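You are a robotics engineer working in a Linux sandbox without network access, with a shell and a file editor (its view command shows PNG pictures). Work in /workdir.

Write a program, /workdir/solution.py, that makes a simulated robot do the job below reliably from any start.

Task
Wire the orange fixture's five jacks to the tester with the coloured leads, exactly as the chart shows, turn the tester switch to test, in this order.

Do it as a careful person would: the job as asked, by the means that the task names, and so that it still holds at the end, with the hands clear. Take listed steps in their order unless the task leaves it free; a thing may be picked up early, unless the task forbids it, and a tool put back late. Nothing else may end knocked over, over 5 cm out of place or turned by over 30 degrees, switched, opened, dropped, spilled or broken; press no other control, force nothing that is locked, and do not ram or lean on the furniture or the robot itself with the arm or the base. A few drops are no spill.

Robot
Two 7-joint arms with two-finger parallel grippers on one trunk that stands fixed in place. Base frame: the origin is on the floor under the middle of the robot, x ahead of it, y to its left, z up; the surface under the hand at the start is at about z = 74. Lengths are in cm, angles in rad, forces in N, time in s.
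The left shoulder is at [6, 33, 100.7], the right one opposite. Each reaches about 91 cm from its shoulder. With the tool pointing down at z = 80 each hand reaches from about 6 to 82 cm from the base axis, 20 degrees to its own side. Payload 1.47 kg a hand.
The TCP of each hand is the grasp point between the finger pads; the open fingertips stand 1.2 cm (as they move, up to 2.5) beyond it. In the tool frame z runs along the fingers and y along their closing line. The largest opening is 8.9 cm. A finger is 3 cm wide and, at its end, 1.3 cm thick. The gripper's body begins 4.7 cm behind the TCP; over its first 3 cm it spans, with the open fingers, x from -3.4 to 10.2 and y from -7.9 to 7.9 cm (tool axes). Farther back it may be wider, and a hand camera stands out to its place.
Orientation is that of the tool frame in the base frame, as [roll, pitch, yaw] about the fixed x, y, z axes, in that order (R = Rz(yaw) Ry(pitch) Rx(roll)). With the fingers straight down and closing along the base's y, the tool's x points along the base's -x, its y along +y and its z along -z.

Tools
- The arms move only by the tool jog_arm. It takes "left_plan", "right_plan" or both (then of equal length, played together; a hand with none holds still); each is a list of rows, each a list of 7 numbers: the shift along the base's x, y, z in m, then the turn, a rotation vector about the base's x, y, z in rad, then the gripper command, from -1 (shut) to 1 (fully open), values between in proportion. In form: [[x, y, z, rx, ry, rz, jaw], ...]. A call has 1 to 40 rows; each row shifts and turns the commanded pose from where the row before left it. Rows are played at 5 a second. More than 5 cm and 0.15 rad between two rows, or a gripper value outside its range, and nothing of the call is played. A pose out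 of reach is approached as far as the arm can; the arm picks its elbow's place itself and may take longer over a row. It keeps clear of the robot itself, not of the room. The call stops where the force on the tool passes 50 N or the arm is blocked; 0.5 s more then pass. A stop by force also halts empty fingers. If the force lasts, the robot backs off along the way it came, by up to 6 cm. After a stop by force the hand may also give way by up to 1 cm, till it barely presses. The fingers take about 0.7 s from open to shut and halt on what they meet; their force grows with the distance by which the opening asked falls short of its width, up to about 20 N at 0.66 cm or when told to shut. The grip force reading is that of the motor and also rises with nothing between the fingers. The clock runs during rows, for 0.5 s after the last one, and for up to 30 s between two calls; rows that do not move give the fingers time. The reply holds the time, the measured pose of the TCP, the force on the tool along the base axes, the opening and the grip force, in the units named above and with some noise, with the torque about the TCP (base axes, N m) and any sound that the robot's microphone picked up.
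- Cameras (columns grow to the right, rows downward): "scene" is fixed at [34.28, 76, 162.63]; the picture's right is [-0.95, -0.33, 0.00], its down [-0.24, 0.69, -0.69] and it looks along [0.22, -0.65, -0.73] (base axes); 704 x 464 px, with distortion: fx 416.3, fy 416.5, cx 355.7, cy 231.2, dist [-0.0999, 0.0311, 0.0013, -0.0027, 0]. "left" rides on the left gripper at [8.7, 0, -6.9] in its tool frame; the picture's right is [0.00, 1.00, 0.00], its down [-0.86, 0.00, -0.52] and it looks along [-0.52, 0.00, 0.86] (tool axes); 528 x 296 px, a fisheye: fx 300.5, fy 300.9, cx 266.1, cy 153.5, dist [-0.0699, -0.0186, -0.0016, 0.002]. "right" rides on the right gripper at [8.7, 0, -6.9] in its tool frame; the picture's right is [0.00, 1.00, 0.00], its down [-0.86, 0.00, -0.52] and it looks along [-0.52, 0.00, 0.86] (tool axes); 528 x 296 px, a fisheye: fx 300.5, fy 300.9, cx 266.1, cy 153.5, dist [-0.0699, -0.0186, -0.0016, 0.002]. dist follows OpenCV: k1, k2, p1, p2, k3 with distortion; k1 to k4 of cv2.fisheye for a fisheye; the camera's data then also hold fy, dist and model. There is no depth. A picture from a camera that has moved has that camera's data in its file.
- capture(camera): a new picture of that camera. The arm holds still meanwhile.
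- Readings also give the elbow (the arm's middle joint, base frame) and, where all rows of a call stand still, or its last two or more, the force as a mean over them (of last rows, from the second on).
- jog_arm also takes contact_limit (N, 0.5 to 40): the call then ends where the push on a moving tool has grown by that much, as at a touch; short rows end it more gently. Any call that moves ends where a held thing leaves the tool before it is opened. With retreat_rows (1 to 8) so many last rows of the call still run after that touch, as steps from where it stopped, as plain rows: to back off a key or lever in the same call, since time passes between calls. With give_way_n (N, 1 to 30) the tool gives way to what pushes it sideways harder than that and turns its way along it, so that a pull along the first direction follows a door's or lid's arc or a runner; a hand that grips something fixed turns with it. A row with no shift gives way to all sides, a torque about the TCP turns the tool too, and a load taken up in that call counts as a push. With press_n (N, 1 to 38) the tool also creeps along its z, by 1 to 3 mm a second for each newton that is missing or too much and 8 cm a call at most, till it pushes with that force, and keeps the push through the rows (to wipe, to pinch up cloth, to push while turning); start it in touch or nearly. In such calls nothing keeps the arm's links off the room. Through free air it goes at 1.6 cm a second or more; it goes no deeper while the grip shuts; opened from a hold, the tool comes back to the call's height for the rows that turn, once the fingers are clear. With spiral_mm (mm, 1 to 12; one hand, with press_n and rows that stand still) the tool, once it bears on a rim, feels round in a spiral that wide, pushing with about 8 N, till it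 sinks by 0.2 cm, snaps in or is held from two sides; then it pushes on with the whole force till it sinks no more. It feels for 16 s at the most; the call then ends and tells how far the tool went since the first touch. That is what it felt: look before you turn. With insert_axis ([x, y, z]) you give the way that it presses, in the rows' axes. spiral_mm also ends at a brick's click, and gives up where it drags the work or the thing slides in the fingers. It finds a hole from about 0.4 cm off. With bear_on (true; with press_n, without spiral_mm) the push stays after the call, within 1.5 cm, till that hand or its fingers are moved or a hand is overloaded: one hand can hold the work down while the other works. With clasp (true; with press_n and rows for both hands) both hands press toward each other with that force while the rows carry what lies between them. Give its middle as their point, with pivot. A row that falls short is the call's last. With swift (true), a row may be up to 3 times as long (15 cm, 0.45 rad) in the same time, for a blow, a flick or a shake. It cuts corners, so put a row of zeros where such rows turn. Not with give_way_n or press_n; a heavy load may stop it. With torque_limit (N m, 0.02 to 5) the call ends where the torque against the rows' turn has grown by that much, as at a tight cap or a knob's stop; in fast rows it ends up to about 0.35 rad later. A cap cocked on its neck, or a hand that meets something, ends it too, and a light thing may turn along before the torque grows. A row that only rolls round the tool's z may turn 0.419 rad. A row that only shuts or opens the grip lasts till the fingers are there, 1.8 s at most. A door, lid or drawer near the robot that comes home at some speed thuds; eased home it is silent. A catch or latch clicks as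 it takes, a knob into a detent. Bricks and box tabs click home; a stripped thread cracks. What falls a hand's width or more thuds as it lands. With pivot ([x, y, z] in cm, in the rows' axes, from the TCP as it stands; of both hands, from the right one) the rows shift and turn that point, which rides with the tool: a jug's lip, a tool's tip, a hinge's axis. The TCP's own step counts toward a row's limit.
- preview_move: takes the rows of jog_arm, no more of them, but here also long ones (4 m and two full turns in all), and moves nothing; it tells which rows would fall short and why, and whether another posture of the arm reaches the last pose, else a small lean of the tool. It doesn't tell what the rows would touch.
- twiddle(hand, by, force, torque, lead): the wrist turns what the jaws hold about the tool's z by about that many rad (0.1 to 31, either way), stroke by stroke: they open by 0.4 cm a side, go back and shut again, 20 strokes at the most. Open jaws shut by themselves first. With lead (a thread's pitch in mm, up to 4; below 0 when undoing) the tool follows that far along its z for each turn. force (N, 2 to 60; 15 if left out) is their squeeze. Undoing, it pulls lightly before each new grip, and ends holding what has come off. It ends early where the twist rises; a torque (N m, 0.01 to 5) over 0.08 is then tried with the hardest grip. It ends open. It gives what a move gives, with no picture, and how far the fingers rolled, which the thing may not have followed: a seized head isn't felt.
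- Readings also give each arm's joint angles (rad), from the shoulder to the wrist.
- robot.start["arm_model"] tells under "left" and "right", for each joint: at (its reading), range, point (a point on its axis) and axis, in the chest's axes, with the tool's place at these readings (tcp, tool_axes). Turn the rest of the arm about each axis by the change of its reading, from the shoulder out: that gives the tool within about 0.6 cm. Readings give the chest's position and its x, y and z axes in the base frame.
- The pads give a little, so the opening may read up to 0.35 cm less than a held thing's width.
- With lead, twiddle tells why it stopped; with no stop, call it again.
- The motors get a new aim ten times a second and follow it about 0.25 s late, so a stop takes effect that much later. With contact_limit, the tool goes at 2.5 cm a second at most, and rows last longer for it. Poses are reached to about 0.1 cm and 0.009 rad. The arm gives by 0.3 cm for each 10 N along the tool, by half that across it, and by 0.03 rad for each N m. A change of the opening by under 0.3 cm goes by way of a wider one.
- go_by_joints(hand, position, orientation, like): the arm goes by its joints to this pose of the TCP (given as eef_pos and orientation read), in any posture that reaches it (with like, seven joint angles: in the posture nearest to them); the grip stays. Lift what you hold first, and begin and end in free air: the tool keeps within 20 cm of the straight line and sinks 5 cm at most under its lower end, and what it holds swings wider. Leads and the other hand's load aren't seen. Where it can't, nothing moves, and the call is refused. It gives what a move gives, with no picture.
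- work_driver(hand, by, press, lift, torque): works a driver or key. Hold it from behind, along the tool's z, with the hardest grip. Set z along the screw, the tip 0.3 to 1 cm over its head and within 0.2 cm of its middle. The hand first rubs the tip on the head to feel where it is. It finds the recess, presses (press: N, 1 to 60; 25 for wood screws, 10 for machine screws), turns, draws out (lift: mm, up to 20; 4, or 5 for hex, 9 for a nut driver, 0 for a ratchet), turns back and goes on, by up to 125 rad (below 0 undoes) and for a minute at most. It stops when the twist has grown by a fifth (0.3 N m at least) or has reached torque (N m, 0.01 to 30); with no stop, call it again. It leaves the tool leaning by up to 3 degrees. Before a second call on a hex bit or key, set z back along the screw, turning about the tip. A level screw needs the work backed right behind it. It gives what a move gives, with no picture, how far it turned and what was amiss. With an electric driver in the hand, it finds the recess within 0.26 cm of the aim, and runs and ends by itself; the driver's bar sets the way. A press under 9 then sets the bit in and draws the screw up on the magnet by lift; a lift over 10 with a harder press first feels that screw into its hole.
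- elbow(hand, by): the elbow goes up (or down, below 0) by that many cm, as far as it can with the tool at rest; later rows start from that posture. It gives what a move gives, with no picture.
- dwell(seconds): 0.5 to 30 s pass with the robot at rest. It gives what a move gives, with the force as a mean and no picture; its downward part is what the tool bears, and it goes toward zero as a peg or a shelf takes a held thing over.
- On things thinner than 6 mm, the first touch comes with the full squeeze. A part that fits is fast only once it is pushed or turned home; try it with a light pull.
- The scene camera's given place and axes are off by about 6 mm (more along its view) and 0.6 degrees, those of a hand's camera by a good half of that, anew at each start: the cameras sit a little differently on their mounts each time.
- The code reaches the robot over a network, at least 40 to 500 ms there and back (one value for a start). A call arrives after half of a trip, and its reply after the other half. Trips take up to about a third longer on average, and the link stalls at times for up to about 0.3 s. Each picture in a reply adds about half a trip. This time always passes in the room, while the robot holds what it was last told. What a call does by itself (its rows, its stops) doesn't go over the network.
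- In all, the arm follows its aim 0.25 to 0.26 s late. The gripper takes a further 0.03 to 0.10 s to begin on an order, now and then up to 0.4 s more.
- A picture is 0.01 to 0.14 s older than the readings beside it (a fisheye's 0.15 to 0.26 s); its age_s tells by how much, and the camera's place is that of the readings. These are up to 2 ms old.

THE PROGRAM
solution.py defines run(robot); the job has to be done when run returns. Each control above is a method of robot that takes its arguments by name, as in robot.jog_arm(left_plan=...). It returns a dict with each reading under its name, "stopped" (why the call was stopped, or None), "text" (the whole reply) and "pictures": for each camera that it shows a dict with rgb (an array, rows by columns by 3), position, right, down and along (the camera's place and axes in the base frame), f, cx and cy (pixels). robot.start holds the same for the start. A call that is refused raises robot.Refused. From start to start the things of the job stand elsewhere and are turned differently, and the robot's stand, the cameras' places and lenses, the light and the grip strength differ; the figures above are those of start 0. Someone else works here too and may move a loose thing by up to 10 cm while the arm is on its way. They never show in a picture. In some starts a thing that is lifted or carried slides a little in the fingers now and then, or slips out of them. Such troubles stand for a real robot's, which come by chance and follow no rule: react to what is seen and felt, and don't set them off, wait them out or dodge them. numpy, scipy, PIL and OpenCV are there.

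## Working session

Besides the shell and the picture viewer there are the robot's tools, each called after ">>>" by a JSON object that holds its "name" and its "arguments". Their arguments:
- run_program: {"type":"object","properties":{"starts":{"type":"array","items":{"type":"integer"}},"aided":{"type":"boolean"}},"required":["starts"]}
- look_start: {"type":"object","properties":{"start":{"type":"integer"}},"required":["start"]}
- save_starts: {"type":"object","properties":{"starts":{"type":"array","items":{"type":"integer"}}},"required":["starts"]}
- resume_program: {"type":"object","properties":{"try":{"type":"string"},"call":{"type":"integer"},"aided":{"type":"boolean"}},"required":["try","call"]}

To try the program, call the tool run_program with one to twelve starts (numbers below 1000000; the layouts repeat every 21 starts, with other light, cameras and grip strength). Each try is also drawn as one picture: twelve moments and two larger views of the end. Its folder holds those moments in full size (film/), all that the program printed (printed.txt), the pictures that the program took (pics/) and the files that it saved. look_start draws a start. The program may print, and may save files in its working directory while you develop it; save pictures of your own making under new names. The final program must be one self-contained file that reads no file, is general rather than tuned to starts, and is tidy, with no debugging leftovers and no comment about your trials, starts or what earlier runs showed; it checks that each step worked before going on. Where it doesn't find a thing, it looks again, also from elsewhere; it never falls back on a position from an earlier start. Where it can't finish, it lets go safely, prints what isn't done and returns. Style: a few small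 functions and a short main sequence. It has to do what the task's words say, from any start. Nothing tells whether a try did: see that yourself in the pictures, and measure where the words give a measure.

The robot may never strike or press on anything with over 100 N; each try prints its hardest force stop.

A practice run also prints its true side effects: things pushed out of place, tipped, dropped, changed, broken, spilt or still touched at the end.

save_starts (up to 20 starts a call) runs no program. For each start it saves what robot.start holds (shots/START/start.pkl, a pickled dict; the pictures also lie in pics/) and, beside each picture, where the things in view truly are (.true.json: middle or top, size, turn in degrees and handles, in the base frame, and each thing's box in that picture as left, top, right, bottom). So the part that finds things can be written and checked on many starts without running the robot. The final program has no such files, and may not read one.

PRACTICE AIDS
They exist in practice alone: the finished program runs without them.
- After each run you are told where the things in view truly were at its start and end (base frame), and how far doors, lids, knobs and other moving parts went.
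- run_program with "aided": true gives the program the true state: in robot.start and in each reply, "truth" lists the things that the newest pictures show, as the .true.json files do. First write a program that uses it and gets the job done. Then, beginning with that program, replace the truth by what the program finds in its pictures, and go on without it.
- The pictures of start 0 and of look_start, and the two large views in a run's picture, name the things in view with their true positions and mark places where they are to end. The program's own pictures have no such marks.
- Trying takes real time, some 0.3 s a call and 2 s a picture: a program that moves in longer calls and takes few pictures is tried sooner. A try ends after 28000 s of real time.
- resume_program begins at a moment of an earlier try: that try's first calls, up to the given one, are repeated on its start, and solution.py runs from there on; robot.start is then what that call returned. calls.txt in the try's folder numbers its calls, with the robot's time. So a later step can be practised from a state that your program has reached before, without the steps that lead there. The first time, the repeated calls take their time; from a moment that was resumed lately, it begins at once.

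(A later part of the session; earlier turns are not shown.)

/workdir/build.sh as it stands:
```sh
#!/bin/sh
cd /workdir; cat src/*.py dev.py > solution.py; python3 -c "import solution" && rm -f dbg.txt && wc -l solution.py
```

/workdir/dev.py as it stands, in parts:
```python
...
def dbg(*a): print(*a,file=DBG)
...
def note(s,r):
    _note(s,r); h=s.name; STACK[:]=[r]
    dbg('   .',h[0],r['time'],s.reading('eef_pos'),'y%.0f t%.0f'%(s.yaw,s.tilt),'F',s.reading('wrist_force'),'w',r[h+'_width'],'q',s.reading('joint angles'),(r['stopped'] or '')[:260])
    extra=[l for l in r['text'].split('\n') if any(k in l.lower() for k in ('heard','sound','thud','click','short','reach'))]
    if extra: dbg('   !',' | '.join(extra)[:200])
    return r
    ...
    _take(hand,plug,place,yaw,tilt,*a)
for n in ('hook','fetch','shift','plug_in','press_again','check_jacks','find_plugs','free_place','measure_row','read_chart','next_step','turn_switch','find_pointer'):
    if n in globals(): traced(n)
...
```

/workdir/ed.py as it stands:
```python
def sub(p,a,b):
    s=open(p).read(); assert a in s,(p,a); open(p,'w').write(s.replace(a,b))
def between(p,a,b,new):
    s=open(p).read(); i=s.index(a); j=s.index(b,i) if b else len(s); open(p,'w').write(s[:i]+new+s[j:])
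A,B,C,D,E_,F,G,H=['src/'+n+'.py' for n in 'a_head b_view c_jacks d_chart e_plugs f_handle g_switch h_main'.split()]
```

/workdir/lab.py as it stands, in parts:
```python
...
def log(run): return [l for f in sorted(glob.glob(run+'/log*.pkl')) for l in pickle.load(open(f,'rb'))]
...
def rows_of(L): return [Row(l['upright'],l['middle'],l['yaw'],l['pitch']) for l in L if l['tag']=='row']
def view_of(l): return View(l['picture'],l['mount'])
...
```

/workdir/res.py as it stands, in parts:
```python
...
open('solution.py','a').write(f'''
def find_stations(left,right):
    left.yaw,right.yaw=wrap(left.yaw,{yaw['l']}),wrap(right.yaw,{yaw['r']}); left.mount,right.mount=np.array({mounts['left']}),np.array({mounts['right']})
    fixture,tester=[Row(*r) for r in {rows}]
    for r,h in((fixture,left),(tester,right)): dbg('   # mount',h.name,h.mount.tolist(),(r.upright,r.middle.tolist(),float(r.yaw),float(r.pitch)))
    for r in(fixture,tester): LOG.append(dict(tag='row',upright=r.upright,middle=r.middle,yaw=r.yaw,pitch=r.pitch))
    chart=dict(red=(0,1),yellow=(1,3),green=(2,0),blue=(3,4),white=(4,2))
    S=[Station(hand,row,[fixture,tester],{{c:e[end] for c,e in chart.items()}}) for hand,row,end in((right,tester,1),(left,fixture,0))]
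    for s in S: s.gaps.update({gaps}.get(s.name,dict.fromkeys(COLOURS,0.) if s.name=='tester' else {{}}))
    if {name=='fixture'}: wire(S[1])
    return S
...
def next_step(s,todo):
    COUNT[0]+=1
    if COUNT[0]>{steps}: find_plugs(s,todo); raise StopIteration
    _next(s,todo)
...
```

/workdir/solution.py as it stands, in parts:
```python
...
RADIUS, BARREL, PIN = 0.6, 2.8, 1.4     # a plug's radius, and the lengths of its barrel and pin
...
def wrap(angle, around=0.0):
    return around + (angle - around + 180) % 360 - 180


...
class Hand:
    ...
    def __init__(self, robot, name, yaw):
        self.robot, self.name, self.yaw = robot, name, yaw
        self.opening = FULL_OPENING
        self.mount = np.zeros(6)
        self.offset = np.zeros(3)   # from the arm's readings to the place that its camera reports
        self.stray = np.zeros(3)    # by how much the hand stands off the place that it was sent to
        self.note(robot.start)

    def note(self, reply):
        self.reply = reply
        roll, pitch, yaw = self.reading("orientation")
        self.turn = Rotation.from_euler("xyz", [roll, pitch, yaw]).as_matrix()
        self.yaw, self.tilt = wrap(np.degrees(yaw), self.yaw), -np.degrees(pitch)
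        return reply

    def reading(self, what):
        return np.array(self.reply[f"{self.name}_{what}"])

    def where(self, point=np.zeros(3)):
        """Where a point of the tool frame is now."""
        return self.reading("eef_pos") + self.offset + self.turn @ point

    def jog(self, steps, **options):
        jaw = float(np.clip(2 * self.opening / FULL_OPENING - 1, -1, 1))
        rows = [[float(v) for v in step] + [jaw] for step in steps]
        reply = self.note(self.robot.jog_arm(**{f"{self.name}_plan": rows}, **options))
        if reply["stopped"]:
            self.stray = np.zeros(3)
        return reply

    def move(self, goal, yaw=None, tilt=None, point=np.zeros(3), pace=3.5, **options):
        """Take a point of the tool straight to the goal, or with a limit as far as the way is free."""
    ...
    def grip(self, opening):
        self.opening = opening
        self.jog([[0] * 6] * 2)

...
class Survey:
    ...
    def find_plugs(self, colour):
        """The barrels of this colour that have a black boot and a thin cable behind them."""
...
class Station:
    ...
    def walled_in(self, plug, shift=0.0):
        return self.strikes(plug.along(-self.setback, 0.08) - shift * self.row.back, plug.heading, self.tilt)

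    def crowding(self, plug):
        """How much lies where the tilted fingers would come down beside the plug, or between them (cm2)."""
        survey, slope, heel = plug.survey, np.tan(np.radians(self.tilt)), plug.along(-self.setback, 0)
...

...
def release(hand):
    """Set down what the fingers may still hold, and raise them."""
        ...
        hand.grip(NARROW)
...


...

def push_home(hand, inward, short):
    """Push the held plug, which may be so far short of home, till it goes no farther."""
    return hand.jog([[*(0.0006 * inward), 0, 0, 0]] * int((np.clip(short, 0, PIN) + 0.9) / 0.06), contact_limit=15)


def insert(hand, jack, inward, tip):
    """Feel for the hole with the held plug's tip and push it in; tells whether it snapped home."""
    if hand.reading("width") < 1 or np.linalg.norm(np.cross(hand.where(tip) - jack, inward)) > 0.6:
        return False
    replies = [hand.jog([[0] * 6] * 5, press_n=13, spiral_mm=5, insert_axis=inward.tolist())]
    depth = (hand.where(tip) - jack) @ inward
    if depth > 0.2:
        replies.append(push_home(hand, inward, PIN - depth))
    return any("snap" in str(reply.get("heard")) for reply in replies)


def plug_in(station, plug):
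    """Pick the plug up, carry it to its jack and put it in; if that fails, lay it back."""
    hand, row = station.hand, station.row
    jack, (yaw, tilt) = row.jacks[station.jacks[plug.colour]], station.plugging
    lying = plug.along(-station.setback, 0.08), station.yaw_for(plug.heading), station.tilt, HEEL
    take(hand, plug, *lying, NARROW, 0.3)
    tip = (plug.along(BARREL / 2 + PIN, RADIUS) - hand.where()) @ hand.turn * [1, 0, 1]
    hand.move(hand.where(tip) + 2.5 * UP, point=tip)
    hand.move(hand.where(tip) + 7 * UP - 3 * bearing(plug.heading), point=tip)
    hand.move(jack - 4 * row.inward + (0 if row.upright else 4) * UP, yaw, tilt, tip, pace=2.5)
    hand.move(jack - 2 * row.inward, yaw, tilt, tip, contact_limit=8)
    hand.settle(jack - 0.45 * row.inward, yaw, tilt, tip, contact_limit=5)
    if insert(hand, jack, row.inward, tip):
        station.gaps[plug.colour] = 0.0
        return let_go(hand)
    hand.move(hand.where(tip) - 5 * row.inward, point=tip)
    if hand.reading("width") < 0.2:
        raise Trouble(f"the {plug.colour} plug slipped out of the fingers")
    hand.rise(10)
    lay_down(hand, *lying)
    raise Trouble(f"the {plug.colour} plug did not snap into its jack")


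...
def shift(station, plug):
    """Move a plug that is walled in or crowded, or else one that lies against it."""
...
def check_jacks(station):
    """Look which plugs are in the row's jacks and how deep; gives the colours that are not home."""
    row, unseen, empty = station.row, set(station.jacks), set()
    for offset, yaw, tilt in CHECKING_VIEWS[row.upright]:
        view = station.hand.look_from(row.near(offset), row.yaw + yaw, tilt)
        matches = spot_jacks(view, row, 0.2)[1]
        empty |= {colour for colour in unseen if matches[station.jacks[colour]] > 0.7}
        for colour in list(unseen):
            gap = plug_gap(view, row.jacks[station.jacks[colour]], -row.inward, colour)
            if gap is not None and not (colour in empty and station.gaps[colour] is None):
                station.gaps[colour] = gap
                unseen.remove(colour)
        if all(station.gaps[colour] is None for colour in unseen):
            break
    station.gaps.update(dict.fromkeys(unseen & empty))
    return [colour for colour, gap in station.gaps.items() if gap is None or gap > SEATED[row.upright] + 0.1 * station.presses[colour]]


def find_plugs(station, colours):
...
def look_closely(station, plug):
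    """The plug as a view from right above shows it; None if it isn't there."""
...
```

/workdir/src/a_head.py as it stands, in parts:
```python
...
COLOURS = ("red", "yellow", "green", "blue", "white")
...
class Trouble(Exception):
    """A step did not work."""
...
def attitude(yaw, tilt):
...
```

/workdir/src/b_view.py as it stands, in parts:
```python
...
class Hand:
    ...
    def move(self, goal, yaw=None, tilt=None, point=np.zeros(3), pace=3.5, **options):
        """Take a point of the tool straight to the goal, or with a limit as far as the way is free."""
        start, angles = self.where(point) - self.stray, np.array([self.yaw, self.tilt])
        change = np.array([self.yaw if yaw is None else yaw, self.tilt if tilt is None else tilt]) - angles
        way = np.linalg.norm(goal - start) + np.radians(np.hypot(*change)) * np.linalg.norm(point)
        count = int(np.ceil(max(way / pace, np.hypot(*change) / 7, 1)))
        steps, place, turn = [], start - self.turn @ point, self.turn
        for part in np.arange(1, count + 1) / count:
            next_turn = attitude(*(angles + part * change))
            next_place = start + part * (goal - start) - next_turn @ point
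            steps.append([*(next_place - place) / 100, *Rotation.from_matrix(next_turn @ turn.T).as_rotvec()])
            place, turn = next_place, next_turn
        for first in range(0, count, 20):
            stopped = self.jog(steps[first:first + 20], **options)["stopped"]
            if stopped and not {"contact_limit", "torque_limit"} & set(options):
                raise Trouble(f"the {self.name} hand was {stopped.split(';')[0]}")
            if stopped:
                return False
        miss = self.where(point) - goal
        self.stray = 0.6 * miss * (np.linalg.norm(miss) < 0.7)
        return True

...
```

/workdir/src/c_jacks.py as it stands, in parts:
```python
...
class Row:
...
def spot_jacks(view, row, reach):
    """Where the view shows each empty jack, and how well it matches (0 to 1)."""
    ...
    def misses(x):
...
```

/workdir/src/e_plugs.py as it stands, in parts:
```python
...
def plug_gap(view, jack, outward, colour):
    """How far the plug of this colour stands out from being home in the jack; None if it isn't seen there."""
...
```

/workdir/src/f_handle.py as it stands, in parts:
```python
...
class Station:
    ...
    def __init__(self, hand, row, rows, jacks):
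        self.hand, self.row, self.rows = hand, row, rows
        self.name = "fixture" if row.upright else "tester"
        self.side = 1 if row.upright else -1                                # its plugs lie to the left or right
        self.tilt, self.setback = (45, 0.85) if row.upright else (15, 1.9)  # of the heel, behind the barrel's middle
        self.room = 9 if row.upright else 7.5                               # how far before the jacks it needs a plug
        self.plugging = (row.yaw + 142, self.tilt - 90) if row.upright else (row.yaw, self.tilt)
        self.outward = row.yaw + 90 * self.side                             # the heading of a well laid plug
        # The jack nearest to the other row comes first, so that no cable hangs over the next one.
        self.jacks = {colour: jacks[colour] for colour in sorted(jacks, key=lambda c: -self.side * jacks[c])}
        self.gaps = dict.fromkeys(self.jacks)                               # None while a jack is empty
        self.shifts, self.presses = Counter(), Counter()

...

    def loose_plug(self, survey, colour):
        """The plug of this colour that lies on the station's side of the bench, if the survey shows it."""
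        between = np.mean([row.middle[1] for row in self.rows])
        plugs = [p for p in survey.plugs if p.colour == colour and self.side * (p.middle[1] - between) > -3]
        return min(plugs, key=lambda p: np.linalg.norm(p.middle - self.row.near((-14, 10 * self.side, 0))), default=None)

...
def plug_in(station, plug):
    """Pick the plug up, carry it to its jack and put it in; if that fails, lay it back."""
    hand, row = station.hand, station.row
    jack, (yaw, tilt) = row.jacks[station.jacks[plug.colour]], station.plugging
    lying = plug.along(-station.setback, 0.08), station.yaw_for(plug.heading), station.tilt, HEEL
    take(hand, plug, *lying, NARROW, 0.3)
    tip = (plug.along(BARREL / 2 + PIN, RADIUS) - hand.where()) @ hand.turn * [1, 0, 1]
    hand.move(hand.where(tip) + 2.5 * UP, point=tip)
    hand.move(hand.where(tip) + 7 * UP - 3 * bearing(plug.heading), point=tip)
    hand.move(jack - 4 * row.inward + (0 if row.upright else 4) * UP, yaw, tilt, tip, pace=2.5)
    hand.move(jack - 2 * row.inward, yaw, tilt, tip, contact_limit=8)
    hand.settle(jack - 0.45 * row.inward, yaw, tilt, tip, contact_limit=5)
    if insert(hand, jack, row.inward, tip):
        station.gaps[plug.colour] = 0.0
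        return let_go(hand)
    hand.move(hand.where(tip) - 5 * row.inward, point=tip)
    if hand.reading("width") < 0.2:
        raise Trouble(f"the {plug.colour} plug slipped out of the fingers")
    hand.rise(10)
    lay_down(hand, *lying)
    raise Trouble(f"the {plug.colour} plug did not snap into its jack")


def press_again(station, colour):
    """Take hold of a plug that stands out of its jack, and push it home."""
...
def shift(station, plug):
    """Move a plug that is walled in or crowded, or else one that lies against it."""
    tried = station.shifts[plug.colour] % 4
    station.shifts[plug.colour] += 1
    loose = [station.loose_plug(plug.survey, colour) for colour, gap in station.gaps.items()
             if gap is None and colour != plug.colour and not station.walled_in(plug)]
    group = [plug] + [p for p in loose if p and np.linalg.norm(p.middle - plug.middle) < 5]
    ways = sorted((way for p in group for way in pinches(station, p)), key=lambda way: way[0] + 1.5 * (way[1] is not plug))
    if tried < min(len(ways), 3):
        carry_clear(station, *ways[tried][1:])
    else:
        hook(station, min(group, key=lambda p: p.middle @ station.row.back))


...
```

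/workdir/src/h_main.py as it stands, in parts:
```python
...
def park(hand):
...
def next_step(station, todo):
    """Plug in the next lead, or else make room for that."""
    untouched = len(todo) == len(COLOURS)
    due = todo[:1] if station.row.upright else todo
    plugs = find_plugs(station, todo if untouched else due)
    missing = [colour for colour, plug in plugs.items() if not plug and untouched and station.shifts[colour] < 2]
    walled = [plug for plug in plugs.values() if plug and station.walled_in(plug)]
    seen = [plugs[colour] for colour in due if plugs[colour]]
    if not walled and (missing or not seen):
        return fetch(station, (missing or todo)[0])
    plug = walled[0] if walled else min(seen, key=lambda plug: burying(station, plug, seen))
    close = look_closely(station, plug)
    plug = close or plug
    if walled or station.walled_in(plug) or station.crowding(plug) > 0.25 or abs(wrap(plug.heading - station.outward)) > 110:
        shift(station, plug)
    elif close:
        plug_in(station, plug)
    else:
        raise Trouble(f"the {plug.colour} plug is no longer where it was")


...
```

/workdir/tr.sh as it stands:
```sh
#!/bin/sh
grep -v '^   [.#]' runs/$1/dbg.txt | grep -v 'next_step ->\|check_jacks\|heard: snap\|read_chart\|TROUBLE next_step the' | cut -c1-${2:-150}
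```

```bash
cd /workdir && cat > ck.py <<'EOF'
"""stats of the jack checks"""
from lab import *
import re,sys
out=[]
for run in sorted(glob.glob('runs/02[1267]*')):
    if not glob.glob(run+'/log.pkl'): continue
    L=log(run); rows=rows_of(L)
    if len(rows)<2: continue
    res=[(float(l.split()[0]),l.split()[2],{k:eval(v) for k,v in re.findall(r'(\w+):(\S+)',l)}) for l in open(run+'/dbg.txt') if ' check_jacks ' in l and l[0]!=' ']
    chart=dict(red=(0,1),yellow=(1,3),green=(2,0),blue=(3,4),white=(4,2))
    for l in L:
        if l['tag']!='check_jacks': continue
        up=l['hand']=='left'; row=[r for r in rows if r.upright==up][0]; v=view_of(l)
        gaps=[r for r in res if r[0]<l['time']][-1][2]; m=spot_jacks(v,row,0.2)[1]
        for c in COLOURS:
            j=chart[c][0 if up else 1]; out.append((run[5:],l['time'],up,c,gaps[c] is not None,m[j],plug_gap(v,row.jacks[j],-row.inward,c)))
pickle.dump(out,open('v/ck.pkl','wb'))
for up in(True,False):
    for full in(True,False):
        o=[x for x in out if x[2]==up and x[4]==full]; print('fixture' if up else 'tester','full' if full else 'empty',len(o),np.percentile([x[5] for x in o],[0,1,5,50,95,99,100]).round(2),'gap none',sum(x[6] is None for x in o))
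print([(x[0],x[1],x[3],round(float(x[5]),2)) for x in sorted(out,key=lambda x:-x[5]) if x[4]][:8])
print([(x[0],x[1],x[2],x[3],round(float(x[5]),2)) for x in out if x[4] and x[6] is None][:40])
EOF
timeout 500 python3 ck.py
```

```text
fixture full 660 [ 0.   -0.    0.19  0.45  0.56  0.63  0.83] gap none 107
fixture empty 770 [0.96 0.97 0.97 0.99 0.99 0.99 1.  ] gap none 770
tester full 504 [-0.31 -0.3  -0.27  0.78  0.82  0.83  0.85] gap none 0
tester empty 536 [0.93 0.95 0.96 0.98 0.98 0.99 0.99] gap none 536
[('022_start63', 352.6, 'blue', 0.85), ('022_start63', 333.9, 'blue', 0.85), ('022_start66', 261.8, 'yellow', 0.83), ('021_start60', 443.8, 'white', 0.83), ('022_start69', 196.7, 'red', 0.83), ('022_start66', 577.9, 'yellow', 0.83), ('022_start66', 299.2, 'yellow', 0.83), ('022_start64', 721.4, 'red', 0.83)]
[('021_start46', 649.2, True, 'blue', 0.45), ('021_start46', 649.2, True, 'white', 0.34), ('021_start54', 591.7, True, 'white', 0.43), ('021_start54', 636.6, True, 'white', 0.45), ('021_start54', 680.8, True, 'white', 0.38), ('021_start54', 683.6, True, 'green', 0.44), ('021_start55', 713.0, True, 'white', 0.42), ('021_start55', 717.1, True, 'green', 0.46), ('021_start55', 767.9, True, 'blue', 0.54), ('021_start55', 771.9, True, 'green', 0.51), ('021_start56', 535.0, True, 'white', 0.41), ('021_start56', 538.5, True, 'white', 0.07), ('021_start56', 578.1, True, 'white', 0.43), ('021_start56', 581.4, True, 'white', 0.02), ('021_start56', 627.0, True, 'white', 0.35), ('021_start56', 629.6, True, 'white', 0.06), ('021_start56', 671.1, True, 'blue', 0.47), ('021_start56', 673.7, True, 'white', 0.18), ('021_start56', 712.2, True, 'blue', 0.4), ('021_start56', 714.8, True, 'white', 0.14), ('021_start59', 776.6, True, 'blue', 0.47), ('021_start60', 614.6, True, 'green',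 0.47), ('021_start60', 617.2, True, 'white', 0.01), ('022_start63', 652.8, True, 'white', 0.37), ('022_start63', 697.7, True, 'blue', 0.43), ('022_start63', 697.7, True, 'white', 0.62), ('022_start63', 700.7, True, 'blue', 0.45), ('022_start63', 704.7, True, 'blue', 0.44), ('022_start63', 704.7, True, 'white', 0.56), ('022_start63', 746.3, True, 'white', 0.35), ('022_start63', 749.3, True, 'blue', 0.38), ('022_start64', 708.6, True, 'white', 0.38), ('022_start66', 565.6, True, 'blue', 0.51), ('022_start66', 568.2, True, 'blue', 0.17), ('022_start66', 571.7, True, 'blue', 0.5), ('022_start66', 571.7, True, 'white', 0.61), ('022_start68', 711.3, True, 'blue', 0.56), ('022_start69', 579.8, True, 'blue', 0.49), ('022_start69', 624.0, True, 'green', 0.46), ('022_start69', 624.0, True, 'blue', 0.48)]
```

```bash
cd /workdir && python3 - <<'EOF'
from ed import *
sub(H,"matches[station.jacks[colour]] > 0.7}","matches[station.jacks[colour]] > 0.9}")
sub(B,"""        self.note(robot.start)
""","""        self.heard = ""             # the sounds picked up since this was last cleared
        self.note(robot.start)
""")
sub(B,"""        self.reply = reply
""","""        self.reply = reply
        self.heard += str(reply.get("heard") or "")
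""")
between(F,'def push_home','def plug_in','''def push_home(hand, inward, short):
    """Push the held plug, which may be so far short of home, till it goes no farther."""
    hand.jog([[*(0.0006 * inward), 0, 0, 0]] * int((np.clip(short, 0, PIN) + 0.9) / 0.06), contact_limit=15)


def insert(hand, jack, inward, tip):
    """Feel for the hole with the held plug's tip and push it in, rocking it if it binds; tells whether it snapped home."""
    if hand.reading("width") < 1 or np.linalg.norm(np.cross(hand.where(tip) - jack, inward)) > 0.6:
        return False
    hand.heard, tilt = "", hand.tilt
    hand.jog([[0] * 6] * 5, press_n=13, spiral_mm=5, insert_axis=inward.tolist())
    askew = np.sign((hand.where(tip) - jack) @ np.cross(hand.turn[:, 1], inward))
    for lean in (0, 8 * askew, -8 * askew):
        depth = (hand.where(tip) - jack) @ inward
        if not 0.2 < depth < PIN + 0.7:
            break
        if lean:
            hand.move(hand.where(tip), tilt=tilt + lean, point=tip, pace=0.2, contact_limit=15)
        push_home(hand, inward, PIN - depth)
        if "snap" in hand.heard:
            break
    return "snap" in hand.heard


''')
sub('dev.py',"for n in ('hook'","""_push=push_home
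def push_home(hand,inward,short):
    _push(hand,inward,short)
    if INS: o=hand.where(INS[1])-INS[0]; dbg('   > pushed from %.2f: depth %.2f askew %.2f side %.2f tilt %.0f'%(PIN-short,o@inward,o@np.cross(hand.turn[:,1],inward),o@hand.turn[:,1],hand.tilt),hand.heard)
INS=[]; _insert=insert
def insert(hand,jack,inward,tip):
    INS[:]=jack,tip
    try: return _insert(hand,jack,inward,tip)
    finally: INS.clear()
for n in ('hook'""")
EOF
sed -i "s/grep -v '^   \[.#\]'/grep -v '^   [.#>]'/" tr.sh
./build.sh; cat >> solution.py <<'EOF'
_pi=plug_in; DELTA=[9,-9,12,-12,6,9,-9,12,-12,6]; 
def plug_in(station,plug):
    d=DELTA.pop(0) if DELTA else 0; keep=station.plugging; al=plug.along
    plug.along=lambda dist,h: al(dist,h+(3.3*np.sin(np.radians(d)) if dist>2.5 else 0))
    station.plugging=(keep[0],keep[1]-d); dbg('DELTA',d)
    try: _pi(station,plug)
    finally: station.plugging=keep
EOF
python3 -c "import solution"
```

```text
1019 solution.py
```

>>> {"name": "resume_program", "arguments": {"try": "027_start104", "call": 1}}

```text
start 104: the program ran to its end; ended at 1963 s after 996 calls; force stops 0; side effects: none; picture: runs/031_start104/film.png
truly, at the start (base frame, cm): red test lead middle [50.9, 8.9, 74.3]; red plug middle [51.6, 34.5, 74.6], turned 2.0 degrees; red plug middle [51.7, -16.8, 74.6], turned 178.0 degrees; yellow test lead middle [44.9, 11.4, 74.2]; yellow plug middle [44.2, 37.3, 74.6], turned -178.0 degrees; yellow plug middle [45.7, -14.5, 74.6], turned -10.0 degrees; green test lead middle [60.5, 2.8, 74.2]; green plug middle [60.4, 28.7, 74.6], turned 0.0 degrees; green plug middle [60.6, -23.1, 74.6], turned -179.0 degrees; blue test lead middle [54.0, 16.3, 74.4]; blue plug middle [55.6, 41.4, 74.6], turned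 12.0 degrees; blue plug middle [50.7, -8.6, 74.6], turned -172.0 degrees; white test lead middle [50.3, 8.4, 74.6]; white plug middle [46.1, 33.6, 74.6], turned 14.0 degrees; white plug middle [55.4, -16.6, 74.6], turned -168.0 degrees; tester switch middle [72.8, -7.0, 83.7], turned to 0.0 degrees (shut 0.0, open 90.0)
truly, at the end (base frame, cm): red test lead middle [61.4, 10.9, 80.4]; red plug middle [67.1, 29.4, 79.4], turned -50.0 degrees; red plug middle [66.4, -2.8, 77.8], turned -90.0 degrees; yellow test lead middle [61.1, 6.6, 80.6]; yellow plug middle [67.1, 25.2, 79.4], turned -72.0 degrees; yellow plug middle [66.4, -11.2, 77.8], turned 90.0 degrees; green test lead middle [61.3, 8.1, 79.7]; green plug middle [67.1, 21.0, 79.4], turned -95.0 degrees; green plug middle [66.4, 1.4, 77.8], turned -90.0 degrees; blue test lead middle [59.6, 1.5, 78.8]; blue plug middle [67.1, 16.8, 79.4], turned -43.0 degrees; blue plug middle [66.4, -15.4, 77.8], turned 91.0 degrees; white test lead middle [57.6, 3.5, 78.0]; white plug middle [67.1, 12.6, 79.4], turned 153.0 degrees; white plug middle [66.4, -7.0, 77.8], turned -89.0 degrees; tester switch middle [72.8, -7.0, 83.7], turned to 90.0 degrees (shut 0.0, open 90.0)
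truly, parts that move: tester switch turns from 0 (shut) to 90 (open) degrees: 0 at the start, 0 to 90 on the way, 90 at the end
Trying again, as the green plug did not snap into its jack.
Trying again, as the green plug did not snap into its jack.
Trying again, as the green plug did not snap into its jack.
Trying again, as the green plug did not snap into its jack.
Trying again, as the green plug did not snap into its jack.
Trying again, as the red plug did not snap into its jack.
Trying again, as the red plug did not snap into its jack.
Trying again, as the green plug did not snap into its jack.
Trying again, as the green plug did not snap into its jack.
Trying again, as the green plug did not snap into its jack.
The leads are wired as the chart shows, and the switch is at TEST.
```

```bash
cd /workdir && grep 'DELTA\|   > \|TROUBLE plug_in\|PLUG_IN\|PRESS' runs/031_start104/dbg.txt | cut -c1-120
```

```text
DELTA 9
80.7 PLUG_IN tester green@[60.6, -23.1],-89 crowd 0.00
   > pushed from 1.85: depth 1.85 askew -0.51 side -0.06 tilt 1 
   > pushed from 1.85: depth 1.78 askew -0.41 side -0.12 tilt -1 
   > pushed from 1.78: depth 1.88 askew -0.25 side -0.02 tilt 13 
134.5 TROUBLE plug_in the green plug did not snap into its jack
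DELTA -9
156.8 PLUG_IN tester green@[62.3, -22.1],-137 crowd 0.00
   > pushed from 0.95: depth 1.01 askew -0.73 side -0.03 tilt 21 
   > pushed from 1.01: depth 1.19 askew -0.68 side -0.03 tilt 16 
   > pushed from 1.19: depth 1.35 askew 0.02 side -0.06 tilt 32 
215.1 TROUBLE plug_in the green plug did not snap into its jack
DELTA 12
322.1 PLUG_IN tester green@[60.6, -22.6],-120 crowd 0.00
   > pushed from 1.80: depth 1.80 askew 0.48 side -0.05 tilt -1 
   > pushed from 1.80: depth 1.86 askew 0.56 side -0.10 tilt 11 
   > pushed from 1.86: depth 1.74 askew 0.41 side -0.06 tilt -2 
375.4 TROUBLE plug_in the green plug did not snap into its jack
DELTA -12
432.3 PLUG_IN tester green@[57.6, -22.9],-124 crowd 0.00
   > pushed from 0.51: depth 0.99 askew -0.67 side -0.77 tilt 25 
   > pushed from 0.99: depth 1.28 askew -1.58 side -0.83 tilt 18 
   > pushed from 1.28: depth 2.04 askew -0.78 side -0.74 tilt 36 
503.1 TROUBLE plug_in the green plug did not snap into its jack
DELTA 6
525.9 PLUG_IN tester green@[57.7, -21.8],-116 crowd 0.00
   > pushed from 0.45: depth 0.43 askew 0.33 side 0.03 tilt 7 
   > pushed from 0.43: depth 0.33 askew 0.24 side -0.01 tilt 16 
   > pushed from 0.33: depth 0.52 askew 0.30 side -0.03 tilt 1 
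590.7 TROUBLE plug_in the green plug did not snap into its jack
DELTA 9
615.6 PLUG_IN tester red@[51.6, -16.8],-91 crowd 0.00
   > pushed from 1.93: depth 1.94 askew -0.56 side 0.34 tilt 2 
   > pushed from 1.94: depth 1.80 askew -0.52 side 0.31 tilt -1 
   > pushed from 1.80: depth 1.93 askew -0.11 side 0.30 tilt 14 
669.6 TROUBLE plug_in the red plug did not snap into its jack
DELTA -9
733.2 PLUG_IN tester red@[50.6, -17.6],-57 crowd 0.00
   > pushed from 0.69: depth 0.71 askew -1.00 side -0.06 tilt 22 
   > pushed from 0.71: depth 0.86 askew -1.04 side -0.02 tilt 16 
   > pushed from 0.86: depth 1.00 askew -0.60 side -0.01 tilt 33 
789.0 TROUBLE plug_in the red plug did not snap into its jack
DELTA 12
871.1 PLUG_IN tester green@[46.5, -20.6],-124 crowd 0.00
   > pushed from 1.89: depth 1.91 askew -0.49 side -0.43 tilt -0 
   > pushed from 1.91: depth 1.65 askew -0.50 side -0.64 tilt -3 
   > pushed from 1.65: depth 1.88 askew -0.34 side -0.67 tilt 10 
930.6 TROUBLE plug_in the green plug did not snap into its jack
DELTA -12
1000.0 PLUG_IN tester green@[48.7, -21.6],-103 crowd 0.00
   > pushed from 0.47: depth 1.50 askew -0.75 side -0.84 tilt 26 
   > pushed from 1.50: depth 1.92 askew -0.48 side -0.91 tilt 19 
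   > pushed from 1.92: depth 2.07 askew -0.43 side -0.86 tilt 35 
1069.7 TROUBLE plug_in the green plug did not snap into its jack
DELTA 6
1095.1 PLUG_IN tester red@[60.4, -16.8],-66 crowd 0.00
   > pushed from 1.02: depth 1.49 askew -0.19 side -0.03 tilt 6 snap
DELTA 0
1147.3 PLUG_IN tester white@[55.3, -17.2],-82 crowd 0.00
   > pushed from 1.54: depth 1.54 askew -0.39 side -0.01 tilt 10 snap
DELTA 0
1245.5 PLUG_IN tester blue@[54.5, -10.3],-83 crowd 0.00
   > pushed from 1.46: depth 1.47 askew -0.35 side 0.03 tilt 11 snap
DELTA 0
1335.1 PLUG_IN tester green@[47.2, -20.7],-168 crowd 0.00
   > pushed from 0.21: depth 0.61 askew -0.31 side 0.09 tilt 13 
   > pushed from 0.61: depth 1.50 askew -1.01 side -0.00 tilt 22 
   > pushed from 1.50: depth 1.80 askew -1.03 side -0.10 tilt 6 
1421.5 TROUBLE plug_in the green plug did not snap into its jack
DELTA 0
1442.4 PLUG_IN tester green@[49.7, -21.0],-75 crowd 0.00
   > pushed from 1.45: depth 1.46 askew -0.31 side -0.03 tilt 11 snap
DELTA 0
1483.6 PLUG_IN tester yellow@[52.0, -14.7],-86 crowd 0.00
   > pushed from 1.52: depth 1.53 askew -0.26 side 0.01 tilt 12 snap
DELTA 0
1620.1 PLUG_IN fixture white@[50.3, 33.3],81 crowd 0.00
   > pushed from 1.45: depth 1.46 askew -0.42 side 0.02 tilt -49 snap
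DELTA 0
1659.8 PLUG_IN fixture blue@[54.5, 29.7],79 crowd 0.00
   > pushed from 1.46: depth 1.46 askew -0.32 side 0.02 tilt -49 snap
DELTA 0
1706.0 PLUG_IN fixture green@[58.1, 17.1],83 crowd 0.00
   > pushed from 1.45: depth 1.46 askew -0.30 side 0.02 tilt -48 snap
DELTA 0
1751.5 PLUG_IN fixture yellow@[45.1, 30.6],98 crowd 0.00
   > pushed from 1.45: depth 1.45 askew -0.29 side 0.02 tilt -48 snap
DELTA 0
1885.0 PLUG_IN fixture red@[52.0, 25.5],100 crowd 0.00
   > pushed from 1.47: depth 1.50 askew -0.39 side 0.02 tilt -49 snap
```

```bash
cd /workdir && cat > torture.py <<'EOF'

def state(tag,hand,jack,inward,tip):
    o=hand.where(tip)-jack; dbg('   > %s depth %.2f askew %.2f side %.2f tilt %.0f'%(tag,o@inward,o@np.cross(hand.turn[:,1],inward),o@hand.turn[:,1],hand.tilt),hand.heard,(hand.reply['stopped'] or '')[-45:])
def insert(hand,jack,inward,tip):
    hand.heard=''; st=lambda t:state(t,hand,jack,inward,tip); ax=inward.tolist()
    hand.jog([[0]*6]*5,press_n=MODE[0],spiral_mm=MODE[1],insert_axis=ax); st('spiral')
    for k in range(2):
        if 'snap' in hand.heard or not 0.15<(hand.where(tip)-jack)@inward<1.7: break
        hand.jog([[0]*6]*15,press_n=13,give_way_n=1.5,insert_axis=ax); st('giveway')
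    if 'snap' not in hand.heard and 0.15<(hand.where(tip)-jack)@inward<1.7:
        hand.jog([[0]*6]*5,press_n=18,spiral_mm=3,insert_axis=ax); st('spiral2')
    return False
MODE=[13,5]
def wire(station):
    up=station.row.upright; c=list(station.jacks)[0] if up else 'green'
    plug=find_plugs(station,[c])[c]; home=plug.middle.copy()
    for mode in MODES:
      for d,off in CASES:
        MODE[:]=mode
        plug=look_closely(station,plug) or find_plugs(station,[c])[c]
        if abs(wrap(plug.heading-station.outward))>30 or station.crowding(plug)>0.25 or station.walled_in(plug):
            try: shift(station,plug)
            except Trouble: pass
            release(station.hand); plug=look_closely(station,find_plugs(station,[c])[c])
        keep=station.plugging; al=plug.along
        plug.along=lambda dist,h: al(dist,h+(off if dist>2.5 else 0))
        station.plugging=(keep[0],keep[1]-d); dbg('CASE',mode,d,off)
        try: plug_in(station,plug)
        except Trouble: release(station.hand)
        station.plugging=keep
    raise StopIteration
EOF
python3 res.py 027_start104 70; cat torture.py >> solution.py; cat >> solution.py <<'EOF'
MODES=[(13,5),(5,6)]; CASES=[(0,0),(8,0.2),(12,0.3),(-7,-0.5),(0,-0.35),(0,0.35),(-8,-0.2)]
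EOF
```

```text
1019 solution.py
call 43 at 63.1 tester
```

>>> {"name": "resume_program", "arguments": {"try": "027_start104", "call": 43}}

```text
start 104: the program ran to its end; ended at 503 s after 184 calls; force stops 0; side effects: none; picture: runs/032_start104/film.png
truly, at the start (base frame, cm): red test lead middle [50.9, 8.9, 74.3]; red plug middle [51.6, 34.5, 74.6], turned 2.0 degrees; red plug middle [51.7, -16.8, 74.6], turned 178.0 degrees; yellow test lead middle [44.9, 11.4, 74.2]; yellow plug middle [44.2, 37.3, 74.6], turned -178.0 degrees; yellow plug middle [45.7, -14.5, 74.6], turned -10.0 degrees; green test lead middle [60.5, 2.8, 74.2]; green plug middle [60.4, 28.7, 74.6], turned 0.0 degrees; green plug middle [60.6, -23.1, 74.6], turned -179.0 degrees; blue test lead middle [54.0, 16.3, 74.4]; blue plug middle [55.6, 41.4, 74.6], turned 12.0 degrees; blue plug middle [50.7, -8.6, 74.6], turned -172.0 degrees; white test lead middle [50.3, 8.4, 74.6]; white plug middle [46.1, 33.6, 74.6], turned 14.0 degrees; white plug middle [55.4, -16.6, 74.6], turned -168.0 degrees; tester switch middle [72.8, -7.0, 83.7], turned to 0.0 degrees (shut 0.0, open 90.0)
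truly, at the end (base frame, cm): red test lead middle [50.9, 8.9, 74.3]; red plug middle [51.6, 34.5, 74.6], turned 1.0 degrees; red plug middle [51.7, -16.8, 74.6], turned 178.0 degrees; yellow test lead middle [44.9, 11.4, 74.2]; yellow plug middle [44.2, 37.3, 74.6], turned -178.0 degrees; yellow plug middle [45.7, -14.5, 74.6], turned -10.0 degrees; green test lead middle [59.6, 5.5, 75.7]; green plug middle [61.7, 21.0, 74.6], turned 152.0 degrees; green plug middle [65.9, 1.4, 77.8], turned -91.0 degrees; blue test lead middle [54.0, 16.3, 74.3]; blue plug middle [55.7, 41.5, 74.6], turned -168.0 degrees; blue plug middle [50.8, -8.6, 74.6], turned 8.0 degrees; white test lead middle [50.0, 8.3, 74.6]; white plug middle [46.1, 33.6, 74.6], turned 14.0 degrees; white plug middle [55.4, -16.7, 74.6], turned -159.0 degrees; tester switch middle [72.8, -7.0, 83.7], turned to 0.0 degrees (shut 0.0, open 90.0)
truly, parts that move: tester switch turns from 0 (shut) to 90 (open) degrees: 0 at the start, 0 to 0 on the way, 0 at the end
Not done: the wiring and the switch, as the right hand was stopped in row 3 (right hand): the held thing left the tool.
```

```bash
cd /workdir && grep 'CASE\|   > \|PLUG_IN\|SHIFT' runs/032_start104/dbg.txt | cut -c1-120
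```

```text
CASE (13, 5) 0 0
68.8 PLUG_IN tester green@[60.6, -23.0],-90 crowd 0.00
   > spiral depth 1.52 askew -0.27 side -0.07 tilt 11 snap s; the commanded pose is now the measured one
111.9 SHIFT tester green@[60.4, -21.5],-56 crowd 0.00
CASE (13, 5) 8 0.2
143.2 PLUG_IN tester green@[56.0, -23.1],-85 crowd 0.00
   > spiral depth 0.85 askew -0.26 side -0.00 tilt 3  
   > giveway depth 0.85 askew -0.27 side -0.01 tilt 2  
   > giveway depth 0.85 askew -0.28 side -0.01 tilt 2  
   > spiral2 depth 1.57 askew -0.59 side -0.00 tilt 4 snap s; the commanded pose is now the measured one
217.8 SHIFT tester green@[56.4, -20.7],-59 crowd 0.24
CASE (13, 5) 12 0.3
248.7 PLUG_IN tester green@[59.7, -17.6],-74 crowd 0.00
   > spiral depth 0.85 askew 0.56 side -0.01 tilt 1  s; the commanded pose is now the measured one
   > giveway depth 0.94 askew 0.54 side -0.00 tilt -4  
   > giveway depth 0.94 askew 0.53 side -0.00 tilt -4  
   > spiral2 depth 1.29 askew 0.80 side 0.03 tilt -5  
327.0 SHIFT tester green@[59.2, -16.9],-51 crowd 0.12
CASE (13, 5) -7 -0.5
363.1 PLUG_IN tester green@[60.9, -22.1],-59 crowd 0.00
   > spiral depth 0.33 askew -0.68 side -0.38 tilt 21  
   > giveway depth 0.34 askew -0.69 side -0.39 tilt 21  
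   > giveway depth 0.34 askew -0.71 side -0.39 tilt 21  
   > spiral2 depth 0.78 askew -1.06 side -0.05 tilt 22  
442.5 SHIFT tester green@[60.7, -21.6],-52 crowd 0.00
CASE (13, 5) 0 -0.35
471.8 PLUG_IN tester green@[58.1, -20.9],-72 crowd 0.23
   > spiral depth 1.31 askew -0.54 side -0.03 tilt 10 snap s; the commanded pose is now the measured one
```

```bash
cd /workdir && cat > torture.py <<'EOF'

def state(tag,hand,jack,inward,tip):
    o=hand.where(tip)-jack; dbg('   > %s depth %.2f askew %.2f side %.2f tilt %.0f'%(tag,o@inward,o@np.cross(hand.turn[:,1],inward),o@hand.turn[:,1],hand.tilt),hand.heard,'F',hand.reading('wrist_force'))
def insert(hand,jack,inward,tip):
    hand.heard=''; st=lambda t:state(t,hand,jack,inward,tip); ax=inward.tolist()
    for f,mm in MODE:
        if f: hand.jog([[0]*6]*5,press_n=f,spiral_mm=mm,insert_axis=ax); st('spiral %d'%f)
        elif (hand.where(tip)-jack)@inward>0.55:
            hand.grip(1.6); hand.grip(0); st('regrip w %.2f'%hand.reading('width'))
        if 'snap' in hand.heard or (hand.where(tip)-jack)@inward>1.8: break
    return False
MODE=[]
def wire(station):
    cases=[(m,d,o) for m in MODES for d,o in CASES]
    global plug_in
    real=plug_in
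    def plug_in(station,plug):
        mode,d,off=cases.pop(0); MODE[:]=mode
        keep=station.plugging; al=plug.along
        plug.along=lambda dist,h: al(dist,h+(off if dist>2.5 else 0))
        station.plugging=(keep[0],keep[1]-d); dbg('CASE',mode,d,off)
        try: real(station,plug)
        finally: station.plugging=keep
    for k in range(70):
        try:
            release(station.hand); check_jacks(station)
            todo=[c for c,g in station.gaps.items() if g is None]
            if not cases or not todo: break
            next_step(station,todo)
        except Trouble: pass
    raise StopIteration
EOF
python3 res.py 027_start104 70; cat torture.py >> solution.py; cat >> solution.py <<'EOF'
MODES=[[(13,5),(20,4),(24,3)],[(13,5),(0,0),(18,3),(22,3)],[(5,6),(20,3),(24,3)]]; CASES=[(8,0.2),(12,0.3),(-7,-0.5),(0,0.35),(-8,-0.2),(9,0.5)]
EOF
```

```text
1019 solution.py
call 43 at 63.1 tester
```

>>> {"name": "resume_program", "arguments": {"try": "027_start104", "call": 43}}

```text
start 104: the program ran to its end; ended at 683 s after 318 calls; force stops 0; side effects: red lead b is still touched; picture: runs/033_start104/film.png
truly, at the start (base frame, cm): red test lead middle [50.9, 8.9, 74.3]; red plug middle [51.6, 34.5, 74.6], turned 2.0 degrees; red plug middle [51.7, -16.8, 74.6], turned 178.0 degrees; yellow test lead middle [44.9, 11.4, 74.2]; yellow plug middle [44.2, 37.3, 74.6], turned -178.0 degrees; yellow plug middle [45.7, -14.5, 74.6], turned -10.0 degrees; green test lead middle [60.5, 2.8, 74.2]; green plug middle [60.4, 28.7, 74.6], turned 0.0 degrees; green plug middle [60.6, -23.1, 74.6], turned -179.0 degrees; blue test lead middle [54.0, 16.3, 74.4]; blue plug middle [55.6, 41.4, 74.6], turned 12.0 degrees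; blue plug middle [50.7, -8.6, 74.6], turned -172.0 degrees; white test lead middle [50.3, 8.4, 74.6]; white plug middle [46.1, 33.6, 74.6], turned 14.0 degrees; white plug middle [55.4, -16.6, 74.6], turned -168.0 degrees; tester switch middle [72.8, -7.0, 83.7], turned to 0.0 degrees (shut 0.0, open 90.0)
truly, at the end (base frame, cm): red test lead middle [54.6, 11.1, 77.5]; red plug middle [51.5, 32.8, 74.6], turned 172.0 degrees; red plug middle [66.5, -2.4, 80.0], turned -83.0 degrees; yellow test lead middle [44.9, 11.4, 74.2]; yellow plug middle [44.1, 37.3, 74.6], turned 2.0 degrees; yellow plug middle [45.6, -14.5, 74.6], turned -178.0 degrees; green test lead middle [62.3, 8.0, 74.7]; green plug middle [62.2, 27.3, 74.6], turned 172.0 degrees; green plug middle [65.7, 1.5, 77.7], turned -103.0 degrees; blue test lead middle [52.1, 15.7, 74.7]; blue plug middle [53.9, 41.2, 74.6], turned -175.0 degrees; blue plug middle [46.4, -9.3, 74.6], turned 170.0 degrees; white test lead middle [51.0, 8.3, 74.6]; white plug middle [45.7, 33.6, 74.6], turned -167.0 degrees; white plug middle [55.0, -17.2, 74.6], turned 8.0 degrees; tester switch middle [72.8, -7.0, 83.7], turned to 0.0 degrees (shut 0.0, open 90.0)
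truly, parts that move: tester switch turns from 0 (shut) to 90 (open) degrees: 0 at the start, 0 to 0 on the way, 0 at the end
Not done: the wiring and the switch, as row 1 steps farther than a row can; nothing moved.
```

```bash
cd /workdir && grep 'CASE\|   > ' runs/033_start104/dbg.txt | cut -c1-120
```

```text
CASE [(13, 5), (20, 4), (24, 3)] 8 0.2
   > spiral 13 depth 0.85 askew -0.15 side -0.10 tilt 5  F [-1.4 -1.   0.3]
   > spiral 20 depth 1.50 askew -0.63 side -0.05 tilt -0 snap F [-0.7 -0.4 -0.9]
CASE [(13, 5), (20, 4), (24, 3)] 12 0.3
   > spiral 13 depth 0.85 askew -0.04 side -0.04 tilt 1  F [-0.9  1.  -0.4]
   > spiral 20 depth 1.27 askew 0.54 side 0.53 tilt -5  F [ 0.4 -0.5 -0.1]
   > spiral 24 depth 1.44 askew 0.89 side 0.56 tilt -5  F [-5.1  0.6  0.6]
CASE [(13, 5), (20, 4), (24, 3)] -7 -0.5
   > spiral 13 depth 0.95 askew -0.56 side -0.02 tilt 19  F [-0.1  0.2 -0.3]
   > spiral 20 depth 1.64 askew -0.49 side -0.02 tilt 15 snap F [-0.6 -0.2  0.2]
CASE [(13, 5), (20, 4), (24, 3)] 0 0.35
   > spiral 13 depth 1.12 askew 0.36 side -0.04 tilt 13  F [-0.8  0.4 -1.2]
   > spiral 20 depth 1.60 askew -0.16 side -0.03 tilt 6 snap F [ 0.6 -0.1 -0.5]
CASE [(13, 5), (20, 4), (24, 3)] -8 -0.2
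   > spiral 13 depth 1.47 askew 0.12 side -0.07 tilt 19 snap F [ 0.8  0.6 -0.9]
CASE [(13, 5), (20, 4), (24, 3)] 9 0.5
   > spiral 13 depth 0.49 askew 0.46 side -0.32 tilt 5  F [-8.7  3.4 -1.7]
   > spiral 20 depth 0.90 askew 1.28 side 0.01 tilt 6  F [-11.3   5.8   5.2]
   > spiral 24 depth 1.70 askew 1.68 side 0.12 tilt -1  F [-5.6 -2.2  2.1]
```

```bash
cd /workdir && tail -12 runs/033_start104/dbg.txt | cut -c1-220; tail -4 runs/033_start104/calls.txt
```

```text
   . r 629.6 [ 59.46 -11.14  79.37] y-43 t15 F [ 0.9  0.1 -0.3] w 1.24 q [ 1.35  0.9  -1.04  1.85  0.72  0.79  0.78] 
   . r 631.0 [57.25 -9.12 86.36] y-43 t15 F [-0.7 -0.9  0. ] w 1.24 q [ 1.51  0.8  -1.19  1.86  0.62  0.92  0.85] 
   . r 633.1 [60.01 -2.78 84.12] y-0 t6 F [-0.3  0.1 -0.4] w 1.24 q [ 1.2   0.77 -0.87  1.63  0.64  0.95  0.15] 
   . r 635.5 [61.95 -2.67 80.15] y0 t6 F [-0.4  0.4  0.1] w 1.24 q [ 1.11  0.87 -0.8   1.55  0.68  0.92  0.13] 
   . r 636.9 [63.51 -2.84 80.1 ] y0 t6 F [-0.4  0.3  0.2] w 1.24 q [ 1.06  0.91 -0.78  1.47  0.68  0.95  0.12] 
   . r 654.6 [64.51 -2.49 80.69] y1 t5 F [-8.7  3.4 -1.7] w 1.24 q [ 0.99  0.92 -0.73  1.39  0.63  1.    0.15] 
   > spiral 13 depth 0.49 askew 0.46 side -0.32 tilt 5  F [-8.7  3.4 -1.7]
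   . r 671.4 [64.89 -2.51 81.46] y1 t6 F [-11.3   5.8   5.2] w 1.24 q [ 0.99  0.94 -0.74  1.33  0.55  1.04  0.23] 
   > spiral 20 depth 0.90 askew 1.28 side 0.01 tilt 6  F [-11.3   5.8   5.2]
   . r 682.3 [66.01 -2.05 82.22] y-4 t-1 F [-5.6 -2.2  2.1] w 1.19 q [ 0.83  1.11 -0.69  0.91  0.48  1.37  0.39] stopped in row 5 (right hand): it sank and bears again, or is held from two sides; the commanded pose is no
   > spiral 24 depth 1.70 askew 1.68 side 0.12 tilt -1  F [-5.6 -2.2  2.1]
   . l 683.4 [ 40.01  36.01 102.91] y150 t10 F [-0.1  0.2 -0.4] w 8.86 q [ 1.62  0.96 -2.13  2.13  0.6   1.7   1.88] 
356 654.6 s jog_arm
357 671.4 s jog_arm
358 682.3 s jog_arm
359 683.4 s jog_arm
```

```bash
cd /workdir && python3 - <<'EOF'
from ed import *
between(F,'def insert','def plug_in','''def insert(hand, jack, inward, tip):
    """Feel for the hole with the held plug's tip and push it in, harder if it binds; tells whether it snapped home."""
    if hand.reading("width") < 1 or np.linalg.norm(np.cross(hand.where(tip) - jack, inward)) > 0.6:
        return False
    hand.heard = ""
    for force, spiral in ((13, 5), (20, 4)):
        hand.jog([[0] * 6] * 5, press_n=force, spiral_mm=spiral, insert_axis=inward.tolist())
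        depth = (hand.where(tip) - jack) @ inward
        if "snap" in hand.heard or not 0.6 < depth < PIN + 0.2:
            break
    if depth > 0.2:
        push_home(hand, inward, PIN - depth)
    return "snap" in hand.heard


''')
sub(B,'''        way = np.linalg.norm(goal - start) + np.radians(np.hypot(*change)) * np.linalg.norm(point)
        count = int(np.ceil(max(way / pace, np.hypot(*change) / 7, 1)))
''','''        roll = Rotation.from_matrix(self.turn @ attitude(*angles).T).as_rotvec()
        swing = np.radians(np.hypot(*change)) + np.linalg.norm(roll)
        way = np.linalg.norm(goal - start) + swing * np.linalg.norm(point)
        count = int(np.ceil(max(way / pace, swing / 0.125, 1)))
''')
sub(B,'''next_turn = attitude(*(angles + part * change))''','''next_turn = Rotation.from_rotvec((1 - part) * roll).as_matrix() @ attitude(*(angles + part * change))''')
sub(F,"self.shifts, self.presses = Counter(), Counter()","self.shifts, self.presses, self.misses = Counter(), Counter(), Counter()")
sub(F,"""    hand.move(hand.where(tip) - 5 * row.inward, point=tip)
""","""    station.misses[plug.colour] += 1
    hand.move(hand.where(tip) - 5 * row.inward, point=tip)
""")
sub(F,"""    station.shifts[plug.colour] += 1
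    loose =""","""    station.shifts[plug.colour] += 1
    station.misses[plug.colour] = 0
    loose =""")
sub(F,"""    def loose_plug(self""","""    def awkward(self, plug):
        \"\"\"Whether the plug had better be moved before it is picked up for its jack.\"\"\"
        return (self.walled_in(plug) or self.crowding(plug) > 0.25 or abs(wrap(plug.heading - self.outward)) > 110
                or self.misses[plug.colour] > 1)

    def loose_plug(self""")
sub(H,"if walled or station.walled_in(plug) or station.crowding(plug) > 0.25 or abs(wrap(plug.heading - station.outward)) > 110:","if walled or station.awkward(plug):")
between(H,'def wire(','def find_stations','''def wire(station):
    """Bring all five plugs home in the station's row; tells whether there was anything to do."""
    todo = list(station.jacks)
    for attempt in range(35):
        try:
            release(station.hand)
            todo = check_jacks(station)
            standing = [colour for colour in todo if station.gaps[colour] is not None]
            if standing:
                press_again(station, standing[0])
            elif todo:
                next_step(station, todo)
            else:
                park(station.hand)
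                return attempt > 0
        except Trouble as trouble:
            print(f"Trying again, as {trouble}.")
    raise Trouble(f"these leads are not plugged into the {station.name}: {', '.join(todo)}")


''')
EOF
./build.sh; for r in 103 102; do ./tr.sh 027_start$r 170 | sed 's/find_plugs -> //; s/\[//g; s/\]//g; s/, /,/g' | grep 'SHIFT\|HOOK\|pinch\|free_\|TROUB\|PLUG_IN' | sed 's/ tester\| fixture//; s/ 74.6 //; s/^[0-9.]* //' | tr '\n' '|' | sed 's/|free_place//g; s/|pinch/ pinch/g' | tr '|' '\n'; echo; done
```

```text
1025 solution.py
SHIFT red@64.9,-9.9,-80 crowd 0.00
HOOK red@64.9,-9.9,-80 crowd 0.00
SHIFT white@63.7,-21.9,-62 crowd 0.04 ->  56.66 -22.07  pinch white at 1.6
TROUBLE shift the fingers did not get down beside the white plug
SHIFT white@63.7,-21.9,-63 crowd 0.04
HOOK white@63.7,-21.9,-63 crowd 0.04
SHIFT green@58.2,-18.4,-82 crowd 1.30 ->  54.66 -18.07  pinch green at 0.0
SHIFT green@54.5,-18.0,-90 crowd 1.51 ->  46.16 -17.07  pinch blue at -1.6
SHIFT green@54.5,-18.0,-90 crowd 1.54 ->  50.66 -17.57  pinch green at -1.6
SHIFT green@50.5,-18.0,-84 crowd 1.21
HOOK blue@46.0,-17.1,-90 crowd 0.00
PLUG_IN red@58.2,-10.0,-80 crowd 0.00
PLUG_IN white@53.0,-23.6,-71 crowd 0.00
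PLUG_IN green@50.5,-17.8,-93 crowd 0.00
SHIFT yellow@42.4,-19.9,-91 crowd 1.05 ->  49.66 -17.07  pinch blue at 0.0
SHIFT yellow@42.4,-19.9,-89 crowd 1.17 ->  46.16 -19.57  pinch yellow at 3.1
PLUG_IN yellow@46.1,-19.6,-90 crowd 0.00
PLUG_IN blue@49.8,-17.4,-85 crowd 0.00
PLUG_IN white@53.3,27.4,82 crowd 0.00
PLUG_IN blue@48.5,28.1,85 crowd 0.00
SHIFT green@58.7,32.6,86 crowd 0.51 -> 53.97 32.16 pinch green at 0.0
PLUG_IN green@53.8,32.4,99 crowd 0.00
SHIFT yellow@42.8,30.2,100 crowd 0.40 -> 46.97 30.16 pinch yellow at 0.0
PLUG_IN yellow@47.0,30.2,90 crowd 0.00
PLUG_IN red@56.7,40.6,96 crowd 0.00

SHIFT green@59.4,-18.6,-91 crowd 0.68 ->  52.94 -18.41  pinch green at -3.1
PLUG_IN green@53.0,-18.4,-88 crowd 0.00
PLUG_IN red@51.9,-11.7,-105 crowd 0.00
PLUG_IN white@56.6,-18.4,-88 crowd 0.00
PLUG_IN yellow@44.1,-8.8,-99 crowd 0.00
PLUG_IN blue@47.1,-12.5,-90 crowd 0.00
SHIFT green@61.0,31.9,94 crowd 0.58 -> 47.4  34.97 pinch green at 3.1
TROUBLE shift the green plug did not come between the fingers
SHIFT green@61.5,32.6,97 crowd 0.31
HOOK green@61.5,32.6,97 crowd 0.31
SHIFT green@60.8,29.1,53 crowd 0.00 -> 57.9  17.47 pinch green at -6.0
SHIFT white@54.1,31.5,78 crowd 0.38 -> 57.9  23.97 pinch white at 0.0
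PLUG_IN white@59.8,25.4,95 crowd 0.03
PLUG_IN blue@47.6,26.8,83 crowd 0.11
SHIFT green@59.0,17.7,117 crowd 0.00
HOOK green@59.0,17.7,117 crowd 0.00
PLUG_IN green@59.1,18.1,90 crowd 0.00
PLUG_IN yellow@50.6,29.0,77 crowd 0.00
PLUG_IN red@59.0,32.6,62 crowd 0.00
```

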